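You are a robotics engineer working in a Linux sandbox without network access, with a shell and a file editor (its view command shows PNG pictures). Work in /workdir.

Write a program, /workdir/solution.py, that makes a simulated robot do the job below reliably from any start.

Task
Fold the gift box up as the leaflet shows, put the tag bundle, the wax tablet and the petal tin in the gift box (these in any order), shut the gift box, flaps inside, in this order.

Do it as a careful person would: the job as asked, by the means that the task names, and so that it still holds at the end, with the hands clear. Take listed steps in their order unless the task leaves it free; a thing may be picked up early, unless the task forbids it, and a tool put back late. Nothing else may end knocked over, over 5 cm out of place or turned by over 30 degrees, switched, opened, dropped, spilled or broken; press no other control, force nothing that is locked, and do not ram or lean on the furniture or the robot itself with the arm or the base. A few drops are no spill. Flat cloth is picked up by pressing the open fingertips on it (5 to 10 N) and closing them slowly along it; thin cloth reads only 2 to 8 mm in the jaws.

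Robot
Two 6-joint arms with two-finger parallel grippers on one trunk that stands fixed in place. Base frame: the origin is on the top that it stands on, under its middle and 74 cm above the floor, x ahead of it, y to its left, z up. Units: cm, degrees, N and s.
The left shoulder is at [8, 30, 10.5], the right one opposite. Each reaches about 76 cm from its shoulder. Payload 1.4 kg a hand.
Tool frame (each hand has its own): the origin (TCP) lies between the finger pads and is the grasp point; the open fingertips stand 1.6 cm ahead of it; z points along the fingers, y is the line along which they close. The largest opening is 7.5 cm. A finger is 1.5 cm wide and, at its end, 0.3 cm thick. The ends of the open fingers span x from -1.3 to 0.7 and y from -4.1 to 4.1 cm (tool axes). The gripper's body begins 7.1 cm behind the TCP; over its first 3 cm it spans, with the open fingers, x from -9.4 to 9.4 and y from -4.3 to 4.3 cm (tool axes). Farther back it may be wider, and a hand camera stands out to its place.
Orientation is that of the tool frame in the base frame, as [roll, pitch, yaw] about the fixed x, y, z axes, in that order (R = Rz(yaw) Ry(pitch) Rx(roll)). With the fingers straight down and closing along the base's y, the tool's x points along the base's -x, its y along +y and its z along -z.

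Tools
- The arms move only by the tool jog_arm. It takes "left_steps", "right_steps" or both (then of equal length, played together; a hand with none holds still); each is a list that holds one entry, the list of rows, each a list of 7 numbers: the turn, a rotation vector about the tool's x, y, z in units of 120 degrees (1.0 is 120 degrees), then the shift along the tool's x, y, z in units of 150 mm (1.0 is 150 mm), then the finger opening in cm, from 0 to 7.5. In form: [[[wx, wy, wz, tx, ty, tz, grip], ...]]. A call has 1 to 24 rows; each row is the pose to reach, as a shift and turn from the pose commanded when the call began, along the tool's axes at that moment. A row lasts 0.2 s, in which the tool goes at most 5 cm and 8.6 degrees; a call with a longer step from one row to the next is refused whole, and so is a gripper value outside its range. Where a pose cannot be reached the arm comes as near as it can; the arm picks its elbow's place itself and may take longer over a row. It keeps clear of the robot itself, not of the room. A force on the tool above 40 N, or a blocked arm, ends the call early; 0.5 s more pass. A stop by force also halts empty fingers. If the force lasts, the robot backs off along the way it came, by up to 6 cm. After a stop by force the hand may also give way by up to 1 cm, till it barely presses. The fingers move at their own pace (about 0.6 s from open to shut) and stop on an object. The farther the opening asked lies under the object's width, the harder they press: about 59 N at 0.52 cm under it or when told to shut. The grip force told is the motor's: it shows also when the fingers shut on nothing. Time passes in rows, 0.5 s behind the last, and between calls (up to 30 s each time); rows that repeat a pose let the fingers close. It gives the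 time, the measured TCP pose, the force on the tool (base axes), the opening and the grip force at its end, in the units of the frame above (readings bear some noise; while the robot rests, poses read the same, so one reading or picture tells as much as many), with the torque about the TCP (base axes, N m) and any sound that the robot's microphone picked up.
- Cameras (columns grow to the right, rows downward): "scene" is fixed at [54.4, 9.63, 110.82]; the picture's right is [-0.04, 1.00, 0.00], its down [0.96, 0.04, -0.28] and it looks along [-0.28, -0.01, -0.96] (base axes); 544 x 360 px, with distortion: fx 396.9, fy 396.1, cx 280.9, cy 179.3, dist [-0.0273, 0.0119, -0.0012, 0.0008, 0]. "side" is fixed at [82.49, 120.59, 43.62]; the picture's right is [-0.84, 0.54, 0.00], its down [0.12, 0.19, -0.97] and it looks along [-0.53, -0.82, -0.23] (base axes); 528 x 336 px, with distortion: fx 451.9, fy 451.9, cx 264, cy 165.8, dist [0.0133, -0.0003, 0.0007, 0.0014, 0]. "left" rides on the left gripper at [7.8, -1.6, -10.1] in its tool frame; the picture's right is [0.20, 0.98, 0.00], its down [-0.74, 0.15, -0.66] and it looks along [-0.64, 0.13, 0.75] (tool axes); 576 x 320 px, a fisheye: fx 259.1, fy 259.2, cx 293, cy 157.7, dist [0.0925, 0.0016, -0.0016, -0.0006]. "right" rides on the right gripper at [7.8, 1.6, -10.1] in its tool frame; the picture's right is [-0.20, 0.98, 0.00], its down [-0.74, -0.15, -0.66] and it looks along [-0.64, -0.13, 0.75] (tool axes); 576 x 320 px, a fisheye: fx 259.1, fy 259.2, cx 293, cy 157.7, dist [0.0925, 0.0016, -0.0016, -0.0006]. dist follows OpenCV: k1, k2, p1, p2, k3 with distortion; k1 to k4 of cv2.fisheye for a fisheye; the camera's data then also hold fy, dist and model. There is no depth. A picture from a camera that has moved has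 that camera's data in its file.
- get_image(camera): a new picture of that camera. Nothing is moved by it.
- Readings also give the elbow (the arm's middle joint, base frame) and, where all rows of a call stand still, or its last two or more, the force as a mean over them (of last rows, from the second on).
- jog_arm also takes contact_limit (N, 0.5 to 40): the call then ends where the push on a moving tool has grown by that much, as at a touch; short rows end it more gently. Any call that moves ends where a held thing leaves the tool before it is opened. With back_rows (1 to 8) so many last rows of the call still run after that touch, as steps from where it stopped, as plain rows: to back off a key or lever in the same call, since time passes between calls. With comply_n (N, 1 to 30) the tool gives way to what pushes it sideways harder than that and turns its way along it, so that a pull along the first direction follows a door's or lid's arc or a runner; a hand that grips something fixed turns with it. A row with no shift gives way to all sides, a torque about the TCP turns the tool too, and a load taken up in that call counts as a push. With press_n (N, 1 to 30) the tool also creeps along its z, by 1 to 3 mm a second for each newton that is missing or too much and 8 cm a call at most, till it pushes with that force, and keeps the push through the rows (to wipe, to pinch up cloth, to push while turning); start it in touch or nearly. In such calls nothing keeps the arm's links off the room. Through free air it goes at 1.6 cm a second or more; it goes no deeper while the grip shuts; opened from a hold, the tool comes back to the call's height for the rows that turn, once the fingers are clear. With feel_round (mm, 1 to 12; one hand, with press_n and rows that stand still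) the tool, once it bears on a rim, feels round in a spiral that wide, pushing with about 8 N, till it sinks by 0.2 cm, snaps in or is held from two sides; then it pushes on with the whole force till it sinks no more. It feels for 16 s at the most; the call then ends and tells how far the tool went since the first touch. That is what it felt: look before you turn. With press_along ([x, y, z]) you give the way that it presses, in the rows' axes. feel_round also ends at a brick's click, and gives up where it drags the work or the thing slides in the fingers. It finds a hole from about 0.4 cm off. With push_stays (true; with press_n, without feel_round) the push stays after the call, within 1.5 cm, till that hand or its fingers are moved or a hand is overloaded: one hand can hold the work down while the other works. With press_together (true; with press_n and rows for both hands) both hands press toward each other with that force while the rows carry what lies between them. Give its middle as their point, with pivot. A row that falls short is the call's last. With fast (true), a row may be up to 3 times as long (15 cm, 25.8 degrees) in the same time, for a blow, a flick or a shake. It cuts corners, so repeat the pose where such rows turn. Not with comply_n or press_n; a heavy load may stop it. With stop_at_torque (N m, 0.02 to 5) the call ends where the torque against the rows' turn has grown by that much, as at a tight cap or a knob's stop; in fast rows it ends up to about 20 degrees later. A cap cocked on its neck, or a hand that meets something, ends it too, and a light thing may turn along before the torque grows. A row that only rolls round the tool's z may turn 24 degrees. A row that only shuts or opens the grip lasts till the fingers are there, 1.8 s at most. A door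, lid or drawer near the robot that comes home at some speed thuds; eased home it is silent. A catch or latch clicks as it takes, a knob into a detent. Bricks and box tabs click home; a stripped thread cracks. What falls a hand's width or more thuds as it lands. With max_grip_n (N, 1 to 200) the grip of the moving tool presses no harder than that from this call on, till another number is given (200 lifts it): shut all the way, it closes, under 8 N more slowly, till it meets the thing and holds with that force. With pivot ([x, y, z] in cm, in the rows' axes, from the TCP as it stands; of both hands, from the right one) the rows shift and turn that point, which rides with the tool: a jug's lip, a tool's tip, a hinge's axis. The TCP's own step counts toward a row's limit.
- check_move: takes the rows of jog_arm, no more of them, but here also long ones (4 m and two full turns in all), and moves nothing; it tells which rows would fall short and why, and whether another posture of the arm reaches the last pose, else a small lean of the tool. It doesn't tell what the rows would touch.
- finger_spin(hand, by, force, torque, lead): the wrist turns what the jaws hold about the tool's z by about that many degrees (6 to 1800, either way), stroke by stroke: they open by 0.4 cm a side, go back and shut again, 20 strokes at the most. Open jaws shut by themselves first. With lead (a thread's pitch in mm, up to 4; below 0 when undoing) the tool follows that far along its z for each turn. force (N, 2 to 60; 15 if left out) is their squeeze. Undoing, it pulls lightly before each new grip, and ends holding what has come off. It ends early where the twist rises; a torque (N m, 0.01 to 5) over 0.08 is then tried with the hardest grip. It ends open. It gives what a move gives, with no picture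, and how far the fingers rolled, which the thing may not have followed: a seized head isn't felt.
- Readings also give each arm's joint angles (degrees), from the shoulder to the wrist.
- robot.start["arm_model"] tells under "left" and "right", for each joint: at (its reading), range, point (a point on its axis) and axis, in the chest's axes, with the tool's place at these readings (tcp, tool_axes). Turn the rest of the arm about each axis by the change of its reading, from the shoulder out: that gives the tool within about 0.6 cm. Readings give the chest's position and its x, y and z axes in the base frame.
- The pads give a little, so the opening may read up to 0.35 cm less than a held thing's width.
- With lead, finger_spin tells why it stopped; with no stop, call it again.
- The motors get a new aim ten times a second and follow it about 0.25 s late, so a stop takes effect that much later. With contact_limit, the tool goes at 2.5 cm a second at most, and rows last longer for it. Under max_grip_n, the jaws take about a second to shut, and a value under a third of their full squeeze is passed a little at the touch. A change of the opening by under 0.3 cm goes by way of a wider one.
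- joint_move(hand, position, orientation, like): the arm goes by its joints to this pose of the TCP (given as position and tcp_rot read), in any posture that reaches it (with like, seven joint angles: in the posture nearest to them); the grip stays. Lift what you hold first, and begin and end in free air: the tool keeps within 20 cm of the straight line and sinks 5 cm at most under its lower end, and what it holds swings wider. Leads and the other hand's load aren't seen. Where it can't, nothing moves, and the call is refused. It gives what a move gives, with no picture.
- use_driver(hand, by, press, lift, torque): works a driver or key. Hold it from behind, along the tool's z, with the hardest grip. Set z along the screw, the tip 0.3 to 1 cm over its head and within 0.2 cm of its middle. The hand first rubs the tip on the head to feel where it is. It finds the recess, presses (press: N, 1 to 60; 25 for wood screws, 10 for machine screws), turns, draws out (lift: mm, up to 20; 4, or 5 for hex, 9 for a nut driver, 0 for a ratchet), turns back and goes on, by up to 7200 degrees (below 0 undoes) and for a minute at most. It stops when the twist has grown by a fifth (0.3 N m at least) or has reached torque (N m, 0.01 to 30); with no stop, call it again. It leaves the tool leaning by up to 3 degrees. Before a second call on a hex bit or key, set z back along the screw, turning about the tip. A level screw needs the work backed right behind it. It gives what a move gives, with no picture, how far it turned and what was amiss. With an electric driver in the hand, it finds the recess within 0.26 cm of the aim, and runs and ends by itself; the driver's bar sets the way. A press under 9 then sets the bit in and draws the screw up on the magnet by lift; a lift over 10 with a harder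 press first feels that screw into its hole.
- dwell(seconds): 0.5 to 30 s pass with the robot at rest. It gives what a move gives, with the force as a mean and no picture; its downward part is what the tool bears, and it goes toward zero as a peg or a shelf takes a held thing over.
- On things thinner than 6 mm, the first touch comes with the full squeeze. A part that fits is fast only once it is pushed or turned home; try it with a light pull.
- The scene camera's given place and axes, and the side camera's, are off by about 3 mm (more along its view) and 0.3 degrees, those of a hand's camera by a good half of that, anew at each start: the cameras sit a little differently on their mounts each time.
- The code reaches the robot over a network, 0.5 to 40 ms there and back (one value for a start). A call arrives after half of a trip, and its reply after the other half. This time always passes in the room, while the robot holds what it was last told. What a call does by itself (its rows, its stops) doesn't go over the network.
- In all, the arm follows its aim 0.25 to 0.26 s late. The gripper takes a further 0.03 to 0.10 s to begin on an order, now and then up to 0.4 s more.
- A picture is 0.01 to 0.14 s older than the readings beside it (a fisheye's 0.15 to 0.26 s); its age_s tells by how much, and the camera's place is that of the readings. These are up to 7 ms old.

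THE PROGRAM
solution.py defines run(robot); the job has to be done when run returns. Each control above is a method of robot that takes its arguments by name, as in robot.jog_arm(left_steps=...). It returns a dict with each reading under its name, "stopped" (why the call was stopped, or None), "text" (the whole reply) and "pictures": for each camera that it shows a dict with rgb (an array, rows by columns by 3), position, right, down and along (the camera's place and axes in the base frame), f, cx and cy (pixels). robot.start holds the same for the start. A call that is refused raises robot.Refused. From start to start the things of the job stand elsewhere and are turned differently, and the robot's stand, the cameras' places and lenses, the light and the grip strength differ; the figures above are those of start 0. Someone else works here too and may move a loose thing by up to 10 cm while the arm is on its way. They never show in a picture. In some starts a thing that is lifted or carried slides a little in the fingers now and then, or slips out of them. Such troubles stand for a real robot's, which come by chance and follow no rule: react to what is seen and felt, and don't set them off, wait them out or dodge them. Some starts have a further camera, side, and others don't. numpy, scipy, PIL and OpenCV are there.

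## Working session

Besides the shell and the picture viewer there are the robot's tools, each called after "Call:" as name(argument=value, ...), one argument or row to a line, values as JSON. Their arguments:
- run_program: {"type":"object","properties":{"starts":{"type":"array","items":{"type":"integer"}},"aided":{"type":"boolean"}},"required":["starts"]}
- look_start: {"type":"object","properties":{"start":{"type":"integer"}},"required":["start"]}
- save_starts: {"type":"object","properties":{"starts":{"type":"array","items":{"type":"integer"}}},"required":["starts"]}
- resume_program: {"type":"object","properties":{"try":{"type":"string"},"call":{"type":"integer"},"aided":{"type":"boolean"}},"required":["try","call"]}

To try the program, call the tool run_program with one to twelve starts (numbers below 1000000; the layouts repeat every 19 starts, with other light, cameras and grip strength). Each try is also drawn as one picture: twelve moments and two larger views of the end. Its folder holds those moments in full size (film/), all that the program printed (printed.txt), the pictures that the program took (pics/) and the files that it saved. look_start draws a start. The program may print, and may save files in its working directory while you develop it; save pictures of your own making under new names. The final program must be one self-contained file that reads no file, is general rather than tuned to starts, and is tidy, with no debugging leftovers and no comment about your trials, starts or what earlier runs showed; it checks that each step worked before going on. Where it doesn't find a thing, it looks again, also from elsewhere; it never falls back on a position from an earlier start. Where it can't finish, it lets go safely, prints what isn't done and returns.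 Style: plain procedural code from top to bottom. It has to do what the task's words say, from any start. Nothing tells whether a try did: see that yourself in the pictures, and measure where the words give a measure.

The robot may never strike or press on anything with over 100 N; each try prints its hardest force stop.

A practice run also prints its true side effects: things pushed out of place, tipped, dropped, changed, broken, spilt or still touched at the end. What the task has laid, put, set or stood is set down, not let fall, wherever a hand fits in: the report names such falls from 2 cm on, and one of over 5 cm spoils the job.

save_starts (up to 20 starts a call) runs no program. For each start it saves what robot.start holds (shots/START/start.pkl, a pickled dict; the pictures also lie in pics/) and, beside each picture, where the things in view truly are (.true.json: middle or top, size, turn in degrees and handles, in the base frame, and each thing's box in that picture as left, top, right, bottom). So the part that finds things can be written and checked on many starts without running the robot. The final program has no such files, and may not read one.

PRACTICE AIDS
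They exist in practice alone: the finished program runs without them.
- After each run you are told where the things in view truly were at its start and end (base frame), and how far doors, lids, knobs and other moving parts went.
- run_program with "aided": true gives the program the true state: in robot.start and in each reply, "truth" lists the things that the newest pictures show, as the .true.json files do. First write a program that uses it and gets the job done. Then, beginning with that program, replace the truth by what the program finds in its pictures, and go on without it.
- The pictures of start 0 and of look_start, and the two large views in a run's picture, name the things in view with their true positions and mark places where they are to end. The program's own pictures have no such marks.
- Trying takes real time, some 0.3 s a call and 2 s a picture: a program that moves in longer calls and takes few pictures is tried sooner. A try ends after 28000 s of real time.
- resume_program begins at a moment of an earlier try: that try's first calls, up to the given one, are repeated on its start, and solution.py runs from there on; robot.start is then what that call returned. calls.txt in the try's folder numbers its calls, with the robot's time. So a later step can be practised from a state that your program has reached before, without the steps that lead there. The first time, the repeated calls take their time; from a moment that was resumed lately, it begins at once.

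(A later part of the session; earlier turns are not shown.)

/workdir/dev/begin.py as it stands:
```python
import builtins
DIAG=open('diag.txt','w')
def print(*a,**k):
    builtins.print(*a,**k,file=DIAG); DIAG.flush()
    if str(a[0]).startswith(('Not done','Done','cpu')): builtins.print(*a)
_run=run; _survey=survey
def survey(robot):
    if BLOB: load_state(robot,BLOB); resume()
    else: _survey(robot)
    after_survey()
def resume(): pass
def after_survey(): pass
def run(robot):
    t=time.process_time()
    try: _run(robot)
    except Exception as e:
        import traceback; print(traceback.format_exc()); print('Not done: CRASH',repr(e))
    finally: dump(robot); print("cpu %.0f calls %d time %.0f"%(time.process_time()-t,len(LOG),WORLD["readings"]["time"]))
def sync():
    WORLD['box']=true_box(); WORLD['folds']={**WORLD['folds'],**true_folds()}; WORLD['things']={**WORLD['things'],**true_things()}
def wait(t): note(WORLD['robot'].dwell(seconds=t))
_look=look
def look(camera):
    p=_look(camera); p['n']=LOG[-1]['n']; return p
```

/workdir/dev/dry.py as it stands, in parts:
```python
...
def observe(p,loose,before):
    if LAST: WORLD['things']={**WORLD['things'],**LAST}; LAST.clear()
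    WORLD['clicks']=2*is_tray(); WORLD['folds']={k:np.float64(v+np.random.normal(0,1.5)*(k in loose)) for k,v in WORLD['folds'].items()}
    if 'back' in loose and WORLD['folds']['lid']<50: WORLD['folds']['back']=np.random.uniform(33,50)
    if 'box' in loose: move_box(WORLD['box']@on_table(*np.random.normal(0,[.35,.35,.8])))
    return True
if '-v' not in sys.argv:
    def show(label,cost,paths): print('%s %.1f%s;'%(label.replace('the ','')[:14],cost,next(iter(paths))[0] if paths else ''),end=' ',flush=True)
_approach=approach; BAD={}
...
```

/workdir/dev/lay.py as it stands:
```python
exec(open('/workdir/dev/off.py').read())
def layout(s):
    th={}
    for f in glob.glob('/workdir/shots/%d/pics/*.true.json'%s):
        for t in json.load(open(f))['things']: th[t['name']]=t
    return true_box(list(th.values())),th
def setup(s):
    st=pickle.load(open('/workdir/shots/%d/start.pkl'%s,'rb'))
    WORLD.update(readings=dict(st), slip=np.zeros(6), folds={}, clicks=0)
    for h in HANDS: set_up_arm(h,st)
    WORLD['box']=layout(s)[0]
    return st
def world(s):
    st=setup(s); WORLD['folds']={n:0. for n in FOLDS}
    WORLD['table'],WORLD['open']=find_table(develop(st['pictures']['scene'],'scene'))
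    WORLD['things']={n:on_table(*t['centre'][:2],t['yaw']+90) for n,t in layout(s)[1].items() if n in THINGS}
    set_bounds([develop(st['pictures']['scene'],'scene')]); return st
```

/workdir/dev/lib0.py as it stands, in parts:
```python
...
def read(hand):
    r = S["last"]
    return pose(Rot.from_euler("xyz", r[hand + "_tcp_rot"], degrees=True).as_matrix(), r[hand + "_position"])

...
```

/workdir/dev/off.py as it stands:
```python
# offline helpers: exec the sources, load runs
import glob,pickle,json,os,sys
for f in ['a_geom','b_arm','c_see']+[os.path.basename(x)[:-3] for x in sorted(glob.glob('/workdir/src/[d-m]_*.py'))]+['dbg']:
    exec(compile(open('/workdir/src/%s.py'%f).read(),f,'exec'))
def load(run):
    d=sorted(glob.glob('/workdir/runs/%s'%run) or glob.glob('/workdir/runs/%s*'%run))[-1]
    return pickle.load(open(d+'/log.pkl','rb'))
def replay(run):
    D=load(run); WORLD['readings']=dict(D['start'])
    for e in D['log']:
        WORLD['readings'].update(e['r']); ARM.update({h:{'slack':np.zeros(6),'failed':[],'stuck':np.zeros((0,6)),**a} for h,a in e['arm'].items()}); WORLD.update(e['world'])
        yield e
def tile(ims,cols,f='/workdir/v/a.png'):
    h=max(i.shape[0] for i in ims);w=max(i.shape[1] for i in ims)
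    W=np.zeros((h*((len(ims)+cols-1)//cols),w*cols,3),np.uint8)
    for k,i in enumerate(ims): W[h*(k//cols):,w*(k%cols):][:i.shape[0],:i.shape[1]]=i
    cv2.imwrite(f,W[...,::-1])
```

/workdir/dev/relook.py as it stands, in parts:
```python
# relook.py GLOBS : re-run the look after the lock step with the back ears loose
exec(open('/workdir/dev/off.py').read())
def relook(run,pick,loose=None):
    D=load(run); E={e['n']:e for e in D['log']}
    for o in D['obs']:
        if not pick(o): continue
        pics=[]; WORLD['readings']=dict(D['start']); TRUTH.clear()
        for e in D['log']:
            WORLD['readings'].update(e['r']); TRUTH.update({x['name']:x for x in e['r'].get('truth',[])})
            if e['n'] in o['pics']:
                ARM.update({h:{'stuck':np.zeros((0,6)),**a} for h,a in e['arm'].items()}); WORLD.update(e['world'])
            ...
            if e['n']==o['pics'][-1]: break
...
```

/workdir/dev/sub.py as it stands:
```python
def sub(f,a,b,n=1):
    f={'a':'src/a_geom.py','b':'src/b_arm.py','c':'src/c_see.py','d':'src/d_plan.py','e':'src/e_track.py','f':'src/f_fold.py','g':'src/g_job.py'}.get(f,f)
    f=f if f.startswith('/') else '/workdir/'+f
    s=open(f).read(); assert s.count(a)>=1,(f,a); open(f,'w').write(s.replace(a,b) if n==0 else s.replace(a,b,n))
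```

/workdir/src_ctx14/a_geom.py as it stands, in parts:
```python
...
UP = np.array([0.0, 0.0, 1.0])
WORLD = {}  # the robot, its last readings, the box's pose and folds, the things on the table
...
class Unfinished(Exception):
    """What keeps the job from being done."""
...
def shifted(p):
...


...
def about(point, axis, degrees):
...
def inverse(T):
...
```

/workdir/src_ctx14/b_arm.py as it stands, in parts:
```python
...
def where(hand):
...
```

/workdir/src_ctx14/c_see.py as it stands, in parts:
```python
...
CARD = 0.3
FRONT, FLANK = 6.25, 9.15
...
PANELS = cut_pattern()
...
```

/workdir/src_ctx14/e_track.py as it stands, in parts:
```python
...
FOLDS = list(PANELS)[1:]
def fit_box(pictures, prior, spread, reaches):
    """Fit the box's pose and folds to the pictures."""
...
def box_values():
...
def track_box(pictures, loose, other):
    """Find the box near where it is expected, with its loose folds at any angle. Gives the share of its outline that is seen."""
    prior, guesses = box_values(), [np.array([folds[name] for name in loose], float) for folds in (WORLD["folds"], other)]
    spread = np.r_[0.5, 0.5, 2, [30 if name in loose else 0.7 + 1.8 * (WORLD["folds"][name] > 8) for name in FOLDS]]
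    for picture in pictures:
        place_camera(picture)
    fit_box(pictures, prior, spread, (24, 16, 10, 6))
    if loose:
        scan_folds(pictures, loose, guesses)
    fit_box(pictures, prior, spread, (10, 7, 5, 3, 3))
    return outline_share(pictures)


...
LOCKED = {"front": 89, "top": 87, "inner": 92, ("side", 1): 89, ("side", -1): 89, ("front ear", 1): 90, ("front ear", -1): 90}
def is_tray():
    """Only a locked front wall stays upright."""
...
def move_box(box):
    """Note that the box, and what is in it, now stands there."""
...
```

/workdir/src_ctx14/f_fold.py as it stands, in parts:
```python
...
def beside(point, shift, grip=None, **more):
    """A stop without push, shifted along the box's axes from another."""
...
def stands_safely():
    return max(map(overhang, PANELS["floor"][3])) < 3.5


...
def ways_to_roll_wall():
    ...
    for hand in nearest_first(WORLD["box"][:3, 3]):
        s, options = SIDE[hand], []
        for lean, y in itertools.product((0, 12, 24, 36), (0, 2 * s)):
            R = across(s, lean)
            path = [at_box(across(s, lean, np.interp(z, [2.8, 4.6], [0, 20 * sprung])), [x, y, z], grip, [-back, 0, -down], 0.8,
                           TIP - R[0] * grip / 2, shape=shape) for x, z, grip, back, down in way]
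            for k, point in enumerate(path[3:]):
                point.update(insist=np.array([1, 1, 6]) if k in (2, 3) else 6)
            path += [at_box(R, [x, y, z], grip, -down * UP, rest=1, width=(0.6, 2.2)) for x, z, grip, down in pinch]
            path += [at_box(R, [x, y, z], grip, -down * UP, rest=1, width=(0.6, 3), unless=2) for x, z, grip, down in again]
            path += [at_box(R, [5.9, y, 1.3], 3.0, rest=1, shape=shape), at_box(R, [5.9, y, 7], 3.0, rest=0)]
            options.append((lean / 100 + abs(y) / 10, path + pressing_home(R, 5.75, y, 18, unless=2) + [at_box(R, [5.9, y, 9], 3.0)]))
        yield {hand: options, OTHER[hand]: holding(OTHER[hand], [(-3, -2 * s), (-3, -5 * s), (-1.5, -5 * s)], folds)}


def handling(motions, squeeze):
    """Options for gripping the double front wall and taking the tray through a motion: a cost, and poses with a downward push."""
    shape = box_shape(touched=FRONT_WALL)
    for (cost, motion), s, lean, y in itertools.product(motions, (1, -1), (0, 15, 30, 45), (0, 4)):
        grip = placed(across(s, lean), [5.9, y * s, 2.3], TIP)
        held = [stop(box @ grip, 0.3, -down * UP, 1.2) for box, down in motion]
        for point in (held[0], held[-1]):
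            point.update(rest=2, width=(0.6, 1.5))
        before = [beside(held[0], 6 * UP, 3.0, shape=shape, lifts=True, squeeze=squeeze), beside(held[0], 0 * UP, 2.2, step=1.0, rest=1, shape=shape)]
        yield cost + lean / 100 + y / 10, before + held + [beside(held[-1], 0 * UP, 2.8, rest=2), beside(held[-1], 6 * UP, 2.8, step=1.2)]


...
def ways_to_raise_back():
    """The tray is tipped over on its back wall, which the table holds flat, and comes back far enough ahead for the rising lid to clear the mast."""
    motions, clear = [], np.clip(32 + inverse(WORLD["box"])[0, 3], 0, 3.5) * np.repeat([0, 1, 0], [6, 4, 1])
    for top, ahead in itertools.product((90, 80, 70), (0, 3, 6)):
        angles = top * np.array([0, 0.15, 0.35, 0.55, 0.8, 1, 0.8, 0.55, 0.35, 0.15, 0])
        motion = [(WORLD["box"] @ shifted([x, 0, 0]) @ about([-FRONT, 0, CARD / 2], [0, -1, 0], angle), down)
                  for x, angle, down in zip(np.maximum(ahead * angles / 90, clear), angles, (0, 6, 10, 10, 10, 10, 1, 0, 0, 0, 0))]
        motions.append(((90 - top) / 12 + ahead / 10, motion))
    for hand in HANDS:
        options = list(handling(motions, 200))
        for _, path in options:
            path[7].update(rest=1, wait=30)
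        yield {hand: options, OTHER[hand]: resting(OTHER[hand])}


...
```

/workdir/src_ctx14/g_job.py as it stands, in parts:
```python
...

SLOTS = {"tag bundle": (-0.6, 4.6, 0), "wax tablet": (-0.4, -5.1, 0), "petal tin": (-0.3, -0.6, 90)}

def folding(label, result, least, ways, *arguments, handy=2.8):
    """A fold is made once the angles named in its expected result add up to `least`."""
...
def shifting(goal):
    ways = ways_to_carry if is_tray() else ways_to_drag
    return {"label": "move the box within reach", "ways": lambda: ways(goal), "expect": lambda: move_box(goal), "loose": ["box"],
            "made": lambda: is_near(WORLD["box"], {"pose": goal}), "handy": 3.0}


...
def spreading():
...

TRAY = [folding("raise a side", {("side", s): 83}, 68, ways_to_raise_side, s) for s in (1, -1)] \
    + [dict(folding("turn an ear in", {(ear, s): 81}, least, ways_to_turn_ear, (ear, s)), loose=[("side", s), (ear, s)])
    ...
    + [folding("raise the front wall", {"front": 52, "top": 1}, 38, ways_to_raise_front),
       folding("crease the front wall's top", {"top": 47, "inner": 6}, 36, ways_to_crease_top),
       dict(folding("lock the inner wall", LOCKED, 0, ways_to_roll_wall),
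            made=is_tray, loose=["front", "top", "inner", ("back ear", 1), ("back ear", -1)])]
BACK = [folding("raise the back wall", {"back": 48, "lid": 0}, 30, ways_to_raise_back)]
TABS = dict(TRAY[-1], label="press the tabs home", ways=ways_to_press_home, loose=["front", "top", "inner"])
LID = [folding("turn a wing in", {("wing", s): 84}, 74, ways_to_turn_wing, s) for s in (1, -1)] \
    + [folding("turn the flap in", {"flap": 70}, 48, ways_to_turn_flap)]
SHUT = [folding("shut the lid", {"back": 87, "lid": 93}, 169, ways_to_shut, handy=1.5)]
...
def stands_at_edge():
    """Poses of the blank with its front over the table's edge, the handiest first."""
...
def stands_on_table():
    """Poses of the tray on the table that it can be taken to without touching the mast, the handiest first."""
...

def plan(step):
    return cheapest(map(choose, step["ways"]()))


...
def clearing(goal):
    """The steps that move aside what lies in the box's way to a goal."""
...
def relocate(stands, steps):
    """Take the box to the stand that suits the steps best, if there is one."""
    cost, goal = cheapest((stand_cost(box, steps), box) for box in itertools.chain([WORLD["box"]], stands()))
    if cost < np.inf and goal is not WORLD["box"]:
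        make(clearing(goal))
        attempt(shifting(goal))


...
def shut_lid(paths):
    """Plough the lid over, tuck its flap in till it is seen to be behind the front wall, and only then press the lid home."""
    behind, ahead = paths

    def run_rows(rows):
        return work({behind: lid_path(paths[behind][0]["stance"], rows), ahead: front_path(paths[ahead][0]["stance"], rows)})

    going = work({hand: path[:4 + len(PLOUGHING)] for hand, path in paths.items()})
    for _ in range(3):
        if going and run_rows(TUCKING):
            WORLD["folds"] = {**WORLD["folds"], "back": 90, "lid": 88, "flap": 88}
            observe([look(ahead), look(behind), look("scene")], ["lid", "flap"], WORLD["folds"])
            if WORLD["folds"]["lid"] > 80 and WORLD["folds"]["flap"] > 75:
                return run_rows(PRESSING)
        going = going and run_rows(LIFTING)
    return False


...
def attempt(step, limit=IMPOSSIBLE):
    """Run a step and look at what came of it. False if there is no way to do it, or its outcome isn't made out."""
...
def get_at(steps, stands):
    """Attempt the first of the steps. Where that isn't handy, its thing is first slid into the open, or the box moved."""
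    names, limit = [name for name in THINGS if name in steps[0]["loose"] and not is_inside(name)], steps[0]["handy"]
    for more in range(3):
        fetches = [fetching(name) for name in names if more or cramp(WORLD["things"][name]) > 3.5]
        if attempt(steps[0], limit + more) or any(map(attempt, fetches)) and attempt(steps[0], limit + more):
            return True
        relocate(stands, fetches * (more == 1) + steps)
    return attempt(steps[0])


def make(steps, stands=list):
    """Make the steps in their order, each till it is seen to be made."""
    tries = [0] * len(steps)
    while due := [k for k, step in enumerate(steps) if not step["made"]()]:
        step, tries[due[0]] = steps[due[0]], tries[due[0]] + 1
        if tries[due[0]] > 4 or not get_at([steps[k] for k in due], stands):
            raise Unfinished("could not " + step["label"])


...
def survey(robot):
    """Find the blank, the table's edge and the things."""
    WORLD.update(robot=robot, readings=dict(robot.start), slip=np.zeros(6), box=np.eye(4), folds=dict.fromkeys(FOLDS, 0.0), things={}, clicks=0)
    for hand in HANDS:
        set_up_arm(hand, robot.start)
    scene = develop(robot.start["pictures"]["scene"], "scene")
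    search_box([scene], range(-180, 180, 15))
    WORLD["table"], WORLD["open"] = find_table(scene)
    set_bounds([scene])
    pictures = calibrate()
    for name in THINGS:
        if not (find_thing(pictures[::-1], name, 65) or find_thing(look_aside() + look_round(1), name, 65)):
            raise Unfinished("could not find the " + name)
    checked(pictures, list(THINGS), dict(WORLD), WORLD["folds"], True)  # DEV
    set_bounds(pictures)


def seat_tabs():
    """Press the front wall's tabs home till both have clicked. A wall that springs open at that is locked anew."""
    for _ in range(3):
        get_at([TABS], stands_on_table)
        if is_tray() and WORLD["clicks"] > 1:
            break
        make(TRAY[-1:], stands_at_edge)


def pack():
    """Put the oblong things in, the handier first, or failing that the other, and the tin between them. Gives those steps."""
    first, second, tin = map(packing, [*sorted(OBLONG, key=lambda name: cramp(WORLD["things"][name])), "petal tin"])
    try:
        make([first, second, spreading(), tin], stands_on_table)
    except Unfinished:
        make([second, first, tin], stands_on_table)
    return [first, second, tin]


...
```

View /workdir/v/a.png

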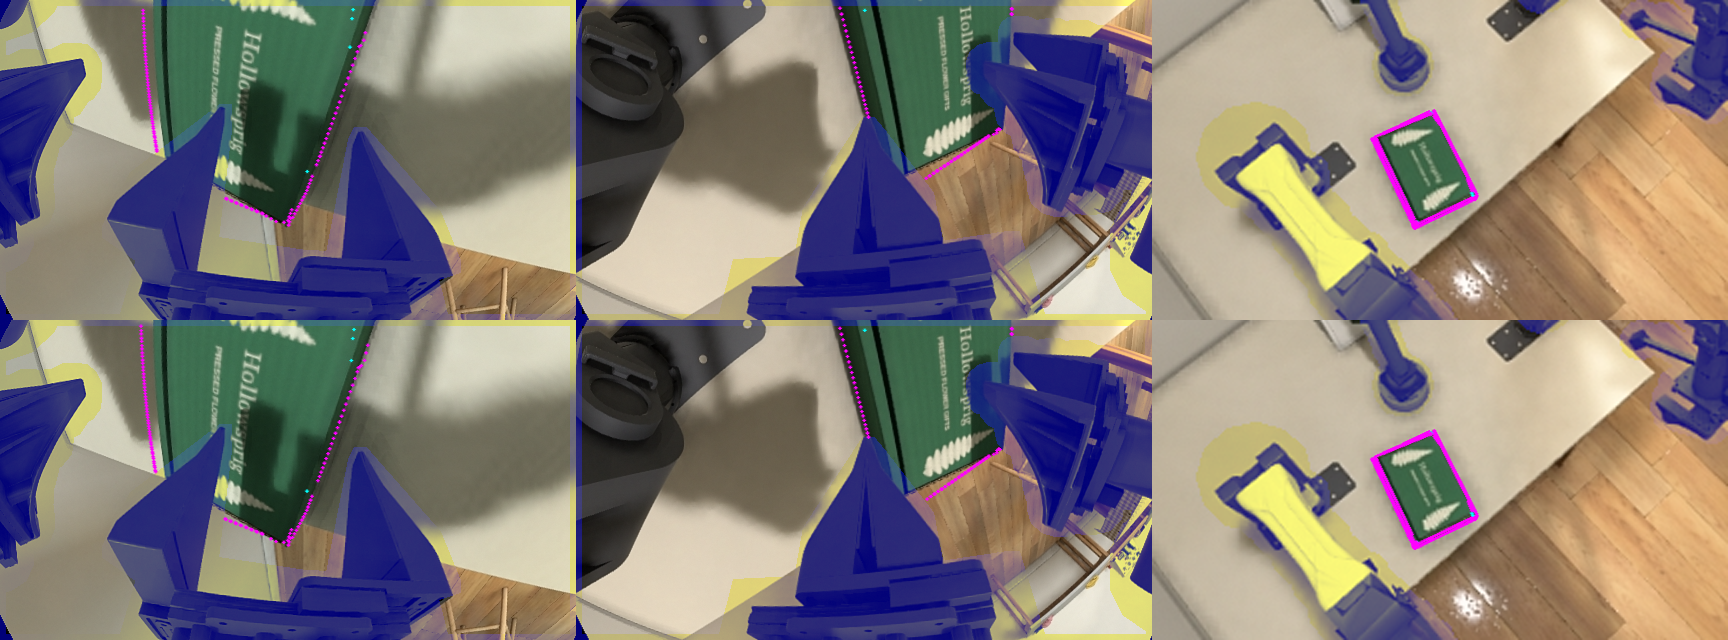

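```bash
cd /workdir; export OMP_NUM_THREADS=1 OPENBLAS_NUM_THREADS=1; cat > /tmp/ed.py <<'E'
exec(open('/workdir/dev/sub.py').read())
sub('e','''    fit_box(pictures, prior, spread, (10, 7, 5, 3, 3))''','''    fit_box(pictures, np.where(spread > 3, box_values(), prior), np.minimum(spread, 3), (10, 7, 5, 3, 3))''')
sub('f','''width=(0.6, 2.2)) for x, z, grip, down in pinch]''','''width=(0.6, 2.2 + grip)) for x, z, grip, down in pinch]''')
sub('f','''    return max(map(overhang, PANELS["floor"][3])) < 3.5''','''    return is_tray() and max(map(overhang, PANELS["floor"][3])) < 3.5''')
sub('f','''itertools.product(motions, (1, -1), (0, 15, 30, 45), (0, 4))''','''itertools.product(motions * is_tray(), (1, -1), (0, 15, 30, 45), (0, 4))''')
sub('f','''beside(held[0], 6 * UP, 3.0, shape=shape, lifts=True, squeeze=squeeze), beside(held[0], 0 * UP, 2.2, step=1.0, rest=1, shape=shape)]''',
 '''beside(held[0], 6 * UP, 4.2, shape=shape, lifts=True, squeeze=squeeze), beside(held[0], 0 * UP, 3.2, step=1.0, rest=1, shape=shape)]''')
sub('f','''    """The tray is tipped over on its back wall, which the table holds flat, and comes back far enough ahead for the rising lid to clear the mast."""
    motions, clear = [], np.clip(32 + inverse(WORLD["box"])[0, 3], 0, 3.5) * np.repeat([0, 1, 0], [6, 4, 1])
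    for top, ahead in itertools.product((90, 80, 70), (0, 3, 6)):
        angles = top * np.array([0, 0.15, 0.35, 0.55, 0.8, 1, 0.8, 0.55, 0.35, 0.15, 0])
        motion = [(WORLD["box"] @ shifted([x, 0, 0]) @ about([-FRONT, 0, CARD / 2], [0, -1, 0], angle), down)
                  for x, angle, down in zip(np.maximum(ahead * angles / 90, clear), angles, (0, 6, 10, 10, 10, 10, 1, 0, 0, 0, 0))]
''','''    """The tray is tipped over on its back wall, which the table holds flat. It is drawn ahead while it is still low,
    and comes back far enough ahead for the rising lid to clear the mast."""
    motions, clear = [], np.clip(32 + inverse(WORLD["box"])[0, 3], 0, 3.5) * np.repeat([0, 1, 0], [6, 4, 1])
    tipped, drawn, downs = np.transpose([(0, 0, 0), (0.15, 0.5, 2), (0.35, 0.75, 4), (0.55, 0.8, 7), (0.8, 0.9, 10), (1, 1, 10),
                                         (0.8, 0.8, 1), (0.55, 0.55, 0), (0.35, 0.35, 0), (0.15, 0.15, 0), (0, 0, 0)])
    for top, ahead in itertools.product((90, 80, 70), (0, 3, 6)):
        motion = [(WORLD["box"] @ shifted([x, 0, 0]) @ about([-FRONT, 0, CARD / 2], [0, -1, 0], angle), down)
                  for x, angle, down in zip(np.maximum(ahead * drawn * top / 90, clear), top * tipped, downs)]
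''')
sub('g','''"expect": lambda: move_box(goal), "loose": ["box"],''','''"expect": lambda: move_box(goal), "loose": ["box"] + WALL * is_tray(),''')
sub('g','''       folding("crease the front wall's top", {"top": 47, "inner": 6}, 36, ways_to_crease_top),
       dict(folding("lock the inner wall", LOCKED, 0, ways_to_roll_wall),
            made=is_tray, loose=["front", "top", "inner", ("back ear", 1), ("back ear", -1)])]
BACK = [folding("raise the back wall", {"back": 48, "lid": 0}, 30, ways_to_raise_back)]
TABS = dict(TRAY[-1], label="press the tabs home", ways=ways_to_press_home, loose=["front", "top", "inner"])
''','''       folding("crease the front wall's top", {"top": 47, "inner": 6}, 36, ways_to_crease_top)]
LOCK = [dict(folding("lock the inner wall", LOCKED, 0, ways_to_roll_wall), loose=WALL + [("back ear", 1), ("back ear", -1)], made=is_tray)]
TABS = [dict(LOCK[0], label="press the tabs home", ways=ways_to_press_home, loose=WALL, made=are_tabs_home)]
BACK = [dict(folding("raise the back wall", {"back": 48, "lid": 0}, 30, ways_to_raise_back), loose=["back", "lid"] + WALL)]
''')
sub('g','''TRAY = [folding("raise a side"''','''def are_tabs_home():
    """One press will do once both tabs have been heard to click; otherwise it takes three."""
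    return WORLD["presses"] > 2 * (WORLD["clicks"] < 2)


TRAY = [folding("raise a side"''')
sub('g','''SLOTS = {''','''WALL = ["front", "top", "inner"]
SLOTS = {''')
sub('g','''def plan(step):''','''def box_stands():
    return stands_on_table() if is_tray() else stands_at_edge()


def plan(step):''')
sub('g','''        make(clearing(goal))''','''        make(clearing(goal), list)''')
sub('g','''            return True
        relocate(stands, fetches * (more == 1) + steps)
    return attempt(steps[0])''','''            return
        relocate(stands, fetches * (more == 1) + steps)
    attempt(steps[0])''')
sub('g','''def make(steps, stands=list):''','''def make(steps, stands=box_stands):''')
sub('g','''        if tries[due[0]] > 4 or not get_at([steps[k] for k in due], stands):
            raise Unfinished("could not " + step["label"])
''','''        if tries[due[0]] > 4:
            raise Unfinished("could not " + step["label"])
        get_at([steps[k] for k in due], stands)
        WORLD["presses"] = (WORLD["presses"] + (step in TABS)) * is_tray()
''')
sub('g','things={}, clicks=0)','things={}, clicks=0, presses=0)')
sub('g','''def seat_tabs():
    """Press the front wall's tabs home till both have clicked. A wall that springs open at that is locked anew."""
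    for _ in range(3):
        get_at([TABS], stands_on_table)
        if is_tray() and WORLD["clicks"] > 1:
            break
        make(TRAY[-1:], stands_at_edge)


''','')
sub('g','''        make([first, second, spreading(), tin], stands_on_table)
    except Unfinished:
        make([second, first, tin], stands_on_table)''','''        make(LOCK + TABS + [first, second, spreading(), tin])
    except Unfinished:
        make(LOCK + [second, first, tin])''')
sub('g','''def run(robot):
    try:
        survey(robot)
        make(TRAY, stands_at_edge)
        seat_tabs()
        make(BACK, stands_on_table)
        seat_tabs()
        make(LID, stands_on_table)
        seat_tabs()
        make(pack() + LID + SHUT, stands_on_table)
''','''def run(robot):
    """Handling the tray loosens its tabs, so they are pressed home again before each stage, and a wall that springs open is locked anew."""
    try:
        survey(robot)
        for steps in (TRAY + LOCK, LOCK + TABS + BACK, LOCK + TABS + LID):
            make(steps)
            WORLD["presses"] = 0
        make(LOCK + pack() + LID + SHUT)
''')
E
python3 /tmp/ed.py; grep -n "TRAY\[\|seat_tabs" src/*.py dev/all.py dev/begin.py dev/dry.py dev/lay.py; sed -i 's/clicks=0/clicks=0,presses=0/' dev/lay.py; grep -n clicks dev/lay.py
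cat > dev/rl3.py <<'E'
exec(open('/workdir/dev/relook.py').read().split("if __name__")[0])
find_thing=lambda *a:True
for g in sys.argv[2:]:
    for d in sorted(glob.glob('/workdir/runs/'+g+'*')):
        r=d.split('/')[-1]
        if sys.argv[1]=='f': relook(r,lambda o:'lid' in o['loose'] and o['world']['folds']['lid']>50)
        else: relook(r,lambda o:any(k in FOLDS for k in o['loose']))
E
python3 -u dev/rl3.py f 076 073 > /tmp/f.txt 2>&1 & timeout 550 python3 -u dev/rl3.py a 076_start9 > /tmp/a.txt 2>&1; wait; cat /tmp/f.txt /tmp/a.txt | sed 's/sl[lr]([^)]*)//g; s/moved([^)]*)//; s/ [BF]E[+-] [0-9]*\/[0-9]*//g; s/ \(tag\|wax\|pet\)([^)]*)//g; s/  */ /g; s/ERR box([^)]*)//' | cut -c1-110 | awk '{printf "%s%s", $0, (NR%2? " ## ":"\n")}'
```

```text
9:    WORLD.update(readings=dict(st), slip=np.zeros(6), folds={}, clicks=0,presses=0)
076 100 [538] see LID,FLAP 0.92 LID=86 FLAP=88  ## 076 100 [546] see BW,LID 0.94 BW=87 LID=93 
076 101 [557] see LID,FLAP 0.95 LID=86 FLAP=88  ## 076 101 [565] see BW,LID 0.95 BW=87 LID=93 
076 103 [542] see LID,FLAP 0.95 LID=85 FLAP=87  ## 076 103 [550] see BW,LID 0.96 BW=86 LID=93 
076 104 [529] see LID,FLAP 0.96 LID=84 FLAP=72  FLAP 72/94 ## 076 104 [537] see BW,LID 0.97 BW=86 LID=93 
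076 109 share 0.62 ## [570] see LID,FLAP 0.86 LID=90 FLAP=61  LID 90/81 FLAP 61/92
076 109 [583] see LID,FLAP 0.93 LID=88 FLAP=65  FLAP 65/87 ## 076 109 [596] see LID,FLAP 0.92 LID=93 FLAP=65  FLAP 65/87
076 109 [604] see BW,LID 0.94 BW=85 LID=93  ## 076 95 [561] see LID,FLAP 0.95 LID=91 FLAP=87 
076 95 [570] see BW,LID 0.92 BW=86 LID=88  LID 88/93 ## 076 96 [535] see LID,FLAP 0.96 LID=86 FLAP=87 
076 96 [543] see BW,LID 0.96 BW=84 LID=96  W- 82/87 ## 076 97 [554] see LID,FLAP 0.99 LID=88 FLAP=88 
076 97 [562] see BW,LID 0.98 BW=87 LID=93  ## 076 98 [618] see LID,FLAP 0.98 LID=93 FLAP=87 
076 98 [626] see BW,LID 0.97 BW=86 LID=93  ## 076 99 [555] see LID,FLAP 0.99 LID=102 FLAP=87  LID 102/92
076 99 [563] see BW,LID 0.99 BW=85 LID=96  ## 073 73 [615] see LID,FLAP 0.95 LID=84 FLAP=88 
073 73 [623] see BW,LID 0.93 BW=88 LID=96  ## 073 74 [538] see LID,FLAP 0.93 LID=90 FLAP=67  FLAP 67/90
073 74 [551] see LID,FLAP 0.92 LID=87 FLAP=67  FLAP 67/94 ## 073 74 [564] see LID,FLAP 0.93 LID=86 FLAP=65  FLAP 65/94
073 75 [542] see LID,FLAP 0.88 LID=85 FLAP=67  FLAP 67/93 ## 073 75 [555] see LID,FLAP 0.87 LID=90 FLAP=67  LID 90/85 FLAP 67/94
073 75 [568] see LID,FLAP 0.85 LID=85 FLAP=68  FLAP 68/94 ## 073 78 [605] see LID,FLAP 0.88 LID=83 FLAP=68  FLAP 68/94
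073 78 [618] see LID,FLAP 0.92 LID=90 FLAP=87  ## 073 78 [626] see BW,LID 0.91 BW=86 LID=92 
073 80 [637] see LID,FLAP 0.96 LID=85 FLAP=88  ## 073 80 [645] see BW,LID 0.95 BW=87 LID=85 
073 82 [548] see LID,FLAP 0.95 LID=86 FLAP=88  ## 073 82 [556] see BW,LID 0.95 BW=86 LID=84 
073 86 [606] see LID,FLAP 0.96 LID=86 FLAP=88  ## 073 86 [614] see BW,LID 0.94 BW=86 LID=96 
073 87 [603] see LID,FLAP 0.95 LID=85 FLAP=69  FLAP 69/92 ## 073 87 [616] see LID,FLAP 0.96 LID=88 FLAP=88 
073 87 [624] see BW,LID 0.91 BW=86 LID=87  LID 87/92 ## 073 88 [556] see LID,FLAP 0.98 LID=85 FLAP=66  FLAP 66/89
073 88 [569] see LID,FLAP 0.96 LID=87 FLAP=88  LID 87/93 ## 073 88 [577] see BW,LID 0.97 BW=84 LID=99  LID 99/92
073 89 [542] see LID,FLAP 0.95 LID=87 FLAP=88  ## 073 89 [550] see BW,LID 0.95 BW=87 LID=91 
073 91 [529] see LID,FLAP 0.97 LID=85 FLAP=88  ## 073 91 [537] see BW,LID 0.97 BW=86 LID=87 
076 95 [82] see S+ 0.99 S+=87 -11-11 ## 076 95 [102] see S- 0.96 S-=85 -11-5-5-11
076 95 [122] see S+,FE+ 0.98 S+=87 FE+=82 -11 ## 076 95 [146] see S+,BE+ 0.97 S+=87 BE+=82 
076 95 [166] see S-,FE- 0.97 S-=85 FE-=83  ## 076 95 [189] see S-,BE- 0.98 S-=85 BE-=82 
076 95 [212] see FW,WT 0.94 FW=51 WT=8  WT 8/1 ## 076 95 [236] see WT,IW 0.96 WT=57 IW=-11  IW -11/1 WT 57/44
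076 95 [270] see FW,WT,IW,BE+,BE- 0.98 FW=89 WT=87 IW=92 BE+=84 BE-=82  WT 87/80 IW 92/99 ## 076 95 [287] see FW,WT,IW 0.96 FW=89 WT=87 IW=92 
076 95 [300] see BW,LID 0.98 BW=40 LID=4  ## 076 95 [317] see FW,WT,IW 0.98 FW=89 WT=87 IW=92 
076 95 [349] see W+ 0.96 W+=85  ## 076 95 [369] see W- 0.91 W-=86 
076 95 [402] see FLAP 0.94 FLAP=75  ## 076 95 [413] see FW,WT,IW 0.93 FW=89 WT=87 IW=92 
076 95 [561] see LID,FLAP 0.95 LID=91 FLAP=87  ## 076 95 [570] see BW,LID 0.92 BW=86 LID=88  LID 88/93
076 96 [109] see S+ 0.98 S+=84  ## 076 96 [129] see S- 0.99 S-=83 
076 96 [149] see S+,FE+ 0.99 S+=85 FE+=82  ## 076 96 [172] see S+,BE+ 0.99 S+=84 BE+=82 
076 96 [192] see S-,FE- 0.99 S-=84 FE-=83  ## 076 96 [215] see S-,BE- 0.98 S-=84 BE-=83 
076 96 [236] see FW,WT 0.98 FW=48 WT=14  WT 14/1 ## 076 96 [260] see WT,IW 0.97 WT=33 IW=14  IW 14/2 WT 33/42
076 96 [311] see FW,WT,IW,BE+,BE- 0.99 FW=89 WT=87 IW=92 BE+=81 BE-=85  ## 076 96 [328] see FW,WT,IW 0.99 FW=89 WT=87 IW=92 
076 96 [341] see BW,LID 0.98 BW=39 LID=4  WT 87/78 IW 92/101 ## 076 96 [358] see FW,WT,IW 0.98 FW=89 WT=87 IW=92 
076 96 [390] see W+ 0.93 W+=88  ## 076 96 [410] see W- 0.93 W-=85 
076 96 [441] see FLAP 0.94 FLAP=75  ## 076 96 [452] see FW,WT,IW 0.93 FW=89 WT=87 IW=92 
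076 96 [535] see LID,FLAP 0.96 LID=86 FLAP=87  ## 076 96 [543] see BW,LID 0.96 BW=84 LID=96  W- 82/87
076 97 [88] see S+ 0.98 S+=85 -8-8 ## 076 97 [126] see S- 0.96 S-=83 -8 BE+ -0/-8
076 97 [146] see S+,FE+ 0.97 S+=85 FE+=83  BE+ -0/-8 ## 076 97 [169] see S+,BE+ 0.98 S+=85 BE+=82 
076 97 [189] see S-,FE- 0.97 S-=84 FE-=82  ## 076 97 [212] see S-,BE- 0.97 S-=84 BE-=82 
076 97 [233] see FW,WT 0.97 FW=51 WT=9  WT 9/1 ## 076 97 [257] see WT,IW 0.93 WT=57 IW=-11  IW -11/1 WT 57/47
076 97 [297] see FW,WT,IW,BE+,BE- 0.95 FW=89 WT=87 IW=92 BE+=83 BE-=84  WT 87/81 IW 92/98 ## 076 97 [314] see FW,WT,IW 0.96 FW=89 WT=87 IW=92 
076 97 [327] see BW,LID 0.95 BW=31 LID=4  ## 076 97 [344] see FW,WT,IW 0.95 FW=89 WT=87 IW=92 
076 97 [375] see W+ 0.88 W+=89  ## 076 97 [396] see W- 0.86 W-=86 
076 97 [426] see FLAP 0.95 FLAP=75  ## 076 97 [437] see FW,WT,IW 0.99 FW=89 WT=87 IW=92 
076 97 [554] see LID,FLAP 0.99 LID=88 FLAP=88  ## 076 97 [562] see BW,LID 0.98 BW=87 LID=93 
076 98 [93] see S+ 0.99 S+=84  ## 076 98 [113] see S- 0.99 S-=83 
076 98 [135] see S+,FE+ 0.98 S+=85 FE+=82  ## 076 98 [156] see S+,BE+ 0.98 S+=84 BE+=83 
076 98 [177] see S-,FE- 0.98 S-=84 FE-=78  FW -2/-7 ## 076 98 [234] see S-,BE- 0.98 S-=86 BE-=82 
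076 98 [257] see FW,WT 0.92 FW=48 WT=7  WT 7/1 ## 076 98 [281] see WT,IW 0.96 WT=46 IW=-4  IW -4/2 WT 46/37
076 98 [314] see FW,WT,IW,BE+,BE- 0.98 FW=89 WT=87 IW=92 BE+=82 BE-=83  WT 87/81 IW 92/98 ## 076 98 [331] see FW,WT,IW 0.97 FW=89 WT=87 IW=92 
076 98 [344] see BW,LID 0.98 BW=44 LID=-2  ## 076 98 [361] see FW,WT,IW 0.98 FW=89 WT=87 IW=92 
076 98 [394] see W+ 0.94 W+=85  ## 076 98 [415] see W- 0.97 W-=85 
076 98 [445] see FLAP 0.97 FLAP=75  ## 076 98 [456] see FW,WT,IW 0.98 FW=89 WT=87 IW=92 
076 98 [618] see LID,FLAP 0.98 LID=93 FLAP=87  ## 076 98 [626] see BW,LID 0.97 BW=86 LID=93 
076 99 [121] see S+ 0.99 S+=83  ## 076 99 [142] see S- 0.99 S-=84 
076 99 [162] see S+,FE+ 0.99 S+=83 FE+=82  ## 076 99 [185] see S+,BE+ 0.99 S+=84 BE+=82 
076 99 [205] see S-,FE- 0.99 S-=84 FE-=83  ## 076 99 [228] see S-,BE- 0.98 S-=84 BE-=83 
076 99 [249] see FW,WT 0.98 FW=51 WT=5  ## 076 99 [273] see WT,IW 0.96 WT=51 IW=-6  IW -6/2 WT 51/40
076 99 [311] see FW,WT,IW,BE+,BE- 0.94 FW=89 WT=87 IW=92 BE+=81 BE-=84  WT 87/82 IW 92/97 ## 076 99 [328] see FW,WT,IW 0.94 FW=89 WT=87 IW=92 
076 99 [341] see BW,LID 0.93 BW=39 LID=1  ## 076 99 [358] see FW,WT,IW 0.94 FW=89 WT=87 IW=92 
076 99 [390] see W+ 0.97 W+=87  ## 076 99 [410] see W- 0.94 W-=87 
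076 99 [442] see FLAP 0.96 FLAP=71  ## 076 99 [453] see FW,WT,IW 0.98 FW=89 WT=87 IW=92 
076 99 [555] see LID,FLAP 0.99 LID=102 FLAP=87  LID 102/92 ## 076 99 [563] see BW,LID 0.99 BW=85 LID=96 
```

```bash
cd /workdir; export OMP_NUM_THREADS=1 OPENBLAS_NUM_THREADS=1; cat > /tmp/ed.py <<'E'
exec(open('/workdir/dev/sub.py').read())
sub('e','np.minimum(spread, 3)','np.minimum(spread, 8)')
sub('g','''WORLD["folds"]["flap"] > 75:''','''WORLD["folds"]["flap"] > np.interp(WORLD["folds"]["lid"], [80, 86], [75, 57]):''')
E
python3 /tmp/ed.py
python3 -u dev/rl3.py f 076 073 > /tmp/f.txt 2>&1 & timeout 550 python3 -u dev/rl3.py a 076_start9 > /tmp/a.txt 2>&1; wait; cat /tmp/f.txt /tmp/a.txt | grep -v "see S[+-]\|FW,WT,IW" | sed 's/sl[lr]([^)]*)//g; s/moved([^)]*)//; s/ [BF]E[+-] [-0-9]*\/[-0-9]*//g; s/ \(tag\|wax\|pet\)([^)]*)//g; s/  */ /g; s/ERR box([^)]*)//; s/\[[0-9]*\] see [^ ]*//;s/^07. //' | cut -c1-110 | awk '{printf "%s%s", $0, (NR%3? " ## ":"\n")}'
```

```text
100  0.93 LID=86 FLAP=88  ## 100  0.94 BW=86 LID=92  ## 101  0.95 LID=86 FLAP=88 
101  0.95 BW=86 LID=92  ## 103  0.95 LID=85 FLAP=87  ## 103  0.95 BW=86 LID=92 
104  0.96 LID=84 FLAP=72  FLAP 72/94 ## 104  0.97 BW=86 LID=93  ## 109 share 0.61
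 0.91 LID=77 FLAP=81  FLAP 81/92 ## 109  0.93 LID=87 FLAP=63  LID 87/93 FLAP 63/87 ## 109  0.92 LID=92 FLAP=60  FLAP 60/87
109  0.94 BW=83 LID=94  ## 95  0.95 LID=91 FLAP=87  ## 95  0.92 BW=85 LID=88 
96  0.97 LID=86 FLAP=87  ## 96  0.96 BW=84 LID=92  W- 82/87 ## 97  0.99 LID=88 FLAP=88 
97  0.98 BW=87 LID=93  ## 98  0.98 LID=93 FLAP=87  ## 98  0.97 BW=86 LID=92 
99  0.99 LID=102 FLAP=87  LID 102/92 ## 99  0.99 BW=86 LID=95  ## 73  0.95 LID=83 FLAP=88 
73  0.93 BW=88 LID=96  ## 74  0.93 LID=91 FLAP=60  FLAP 60/90 ## 74  0.93 LID=89 FLAP=64  FLAP 64/94
74  0.91 LID=85 FLAP=63  FLAP 63/94 ## 75  0.87 LID=85 FLAP=64  FLAP 64/93 ## 75  0.88 LID=89 FLAP=66  FLAP 66/94
75  0.85 LID=84 FLAP=66  FLAP 66/94 ## 78  0.87 LID=83 FLAP=60  FLAP 60/94 ## 78  0.93 LID=87 FLAP=87 
78  0.91 BW=86 LID=92  ## 80  0.96 LID=86 FLAP=88  ## 80  0.96 BW=87 LID=85 
82  0.95 LID=86 FLAP=88  ## 82  0.95 BW=86 LID=84  ## 86  0.96 LID=86 FLAP=88 
86  0.94 BW=85 LID=96  ## 87  0.95 LID=85 FLAP=68  FLAP 68/92 ## 87  0.96 LID=88 FLAP=88  LID 88/93
87  0.90 BW=85 LID=87  LID 87/92 ## 88  0.98 LID=85 FLAP=66  FLAP 66/89 ## 88  0.96 LID=87 FLAP=88  LID 87/93
88  0.97 BW=85 LID=92  ## 89  0.95 LID=87 FLAP=88  ## 89  0.95 BW=88 LID=90 
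91  0.97 LID=86 FLAP=88  ## 91  0.97 BW=87 LID=87  ## 95  0.94 FW=52 WT=7  WT 7/1
95  0.96 WT=55 IW=-10  IW -10/1 WT 55/44 ## 95  0.98 BW=42 LID=0  ## 95  0.96 W+=86 
95  0.91 W-=86  ## 95  0.94 FLAP=74  ## 95  0.95 LID=91 FLAP=87 
95  0.92 BW=85 LID=88  ## 96  0.98 FW=49 WT=13  WT 13/1 ## 96  0.97 WT=35 IW=12  IW 12/2 WT 35/42
96  0.98 BW=41 LID=2  WT 87/78 IW 92/101 ## 96  0.93 W+=86  ## 96  0.93 W-=85 
96  0.94 FLAP=74  ## 96  0.97 LID=86 FLAP=87  ## 96  0.96 BW=84 LID=92  W- 82/87
97  0.96 FW=52 WT=6  ## 97  0.93 WT=55 IW=-9  IW -9/1 WT 55/47 ## 97  0.95 BW=33 LID=2 
97  0.88 W+=91  W+ 91/85 ## 97  0.85 W-=85  ## 97  0.95 FLAP=74 
97  0.99 LID=88 FLAP=88  ## 97  0.98 BW=87 LID=93  ## 98  0.92 FW=49 WT=5 
98  0.96 WT=46 IW=-5  IW -5/2 WT 46/37 ## 98  0.98 BW=43 LID=0  ## 98  0.94 W+=85 
98  0.97 W-=85  ## 98  0.98 FLAP=74  ## 98  0.98 LID=93 FLAP=87 
98  0.97 BW=86 LID=92  ## 99  0.98 FW=50 WT=5  ## 99  0.96 WT=51 IW=-6  IW -6/2 WT 51/40
99  0.93 BW=40 LID=-0  ## 99  0.97 W+=86  ## 99  0.94 W-=86 
99  0.97 FLAP=70  ## 99  0.99 LID=102 FLAP=87  LID 102/92 ## 99  0.99 BW=86 LID=95 
```

```bash
cd /workdir; ls; wc -l src/*.py; cat dev/mk.sh; cat dev/dry.py | head -80
```

```text
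__pycache__
dev
pics
runs
shots
solution.py
src
src_ctx10
src_ctx11
src_ctx12
src_ctx13
src_ctx14
src_ctx6
src_ctx7
src_ctx8
src_ctx9
start0
v
    98 src/a_geom.py
   279 src/b_arm.py
   373 src/c_see.py
   264 src/d_plan.py
    91 src/dbg.py
   180 src/e_track.py
   426 src/f_fold.py
   433 src/g_job.py
  2144 total
#!/bin/bash
# mk.sh experiment [run call]  -> solution.py (dev build); run+call embed the program state for resume_program
cd /workdir
cat src/[a-m]_*.py src/dbg.py dev/begin.py dev/$1.py > solution.py
if [ -n "$2" ]; then python3 - $2 $3 >> solution.py <<'PY'
import pickle,sys,glob,base64
L=pickle.load(open(sorted(glob.glob('runs/%s'%sys.argv[1]) or glob.glob('runs/%s*'%sys.argv[1]))[-1]+'/log.pkl','rb'))['log']
e=[e for e in L if e['n']==int(sys.argv[2])][0]
print("BLOB='%s'"%base64.b64encode(pickle.dumps({k:e[k] for k in ('arm','world','n')})).decode())
PY
else echo "BLOB=None" >> solution.py; fi
python3 -m py_compile solution.py
# dry run of the job against an ideal kinematic robot; every step succeeds. usage: dry.py starts...
exec(open('/workdir/dev/lay.py').read())
class R:
    calls=0
    def jog_arm(s,**k):
        r={'text':'time','stopped':None}; s.calls+=1
        for h in HANDS:
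            T=chain(h,ARM[h]['aim'])[0]
            r[h+'_position']=T[:3,3]; r[h+'_tcp_rot']=Rotation.from_matrix(T[:3,:3]).as_euler('xyz',degrees=True); r[h+'_width']=ARM[h]['grip']
        return r
    dwell=jog_arm
def note(r): WORLD['readings'].update(r); return r
tell=lambda *a,**k:None
holds=lambda *a:True
look=lambda c:{'camera':c,'slack':np.zeros(6)}
_perform=perform; LAST={}
def perform(paths):
    p=next(iter(paths.values())); LAST.clear()
    if 'thing' in p[0]: LAST[p[0]['thing']]=p[-3]['pose']@inverse(p[2]['pose'])@WORLD['things'][p[0]['thing']]
    return _perform(paths)
def observe(p,loose,before):
    if LAST: WORLD['things']={**WORLD['things'],**LAST}; LAST.clear()
    WORLD['clicks']=2*is_tray(); WORLD['folds']={k:np.float64(v+np.random.normal(0,1.5)*(k in loose)) for k,v in WORLD['folds'].items()}
    if 'back' in loose and WORLD['folds']['lid']<50: WORLD['folds']['back']=np.random.uniform(33,50)
    if 'box' in loose: move_box(WORLD['box']@on_table(*np.random.normal(0,[.35,.35,.8])))
    return True
if '-v' not in sys.argv:
    def show(label,cost,paths): print('%s %.1f%s;'%(label.replace('the ','')[:14],cost,next(iter(paths))[0] if paths else ''),end=' ',flush=True)
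_approach=approach; BAD={}
def approach(step,limit):
    p=_approach(step,limit)
    if p: BAD.clear()
    else: BAD[step['label']]=step
    return p
def blame():
    print('\n  AT',WORLD['box'][:2,3],round(yaw_of(WORLD['box'])),{k[:3]:v[:2,3].round().tolist() for k,v in WORLD['things'].items()},np.round(WORLD['bounds']),WORLD['folds']['back'].round())
    for l,step in BAD.items():
        for o in list(step['ways']())[:2]:
            h=next(iter(o)); v=list(o[h]); why('%s n%d'%(l[:12],len(v)),h,v[::1+len(v)//300],1)
    pickle.dump((ARM,{k:v for k,v in WORLD.items() if k!='robot'}),open('/tmp/dry/%d.pkl'%s,'wb'))
_reach=reach
def reach(h,g,limit=IMPOSSIBLE):
    r=_reach(h,g,limit)
    if not r: pickle.dump((ARM,{k:v for k,v in WORLD.items() if k!='robot'},h,g),open('/tmp/reach%d.pkl'%s,'wb'))
    return r
for s in [int(a) for a in sys.argv[1:] if a.isdigit()]:
    t=time.time(); world(s); WORLD['robot']=R(); retire(); print('== START',s)
    survey=lambda r:None; R.Refused=KeyboardInterrupt; run(WORLD['robot'])
    if BAD: blame()
    print('RESULT',s,'%.0fs'%(time.time()-t),WORLD['robot'].calls,flush=True)
```

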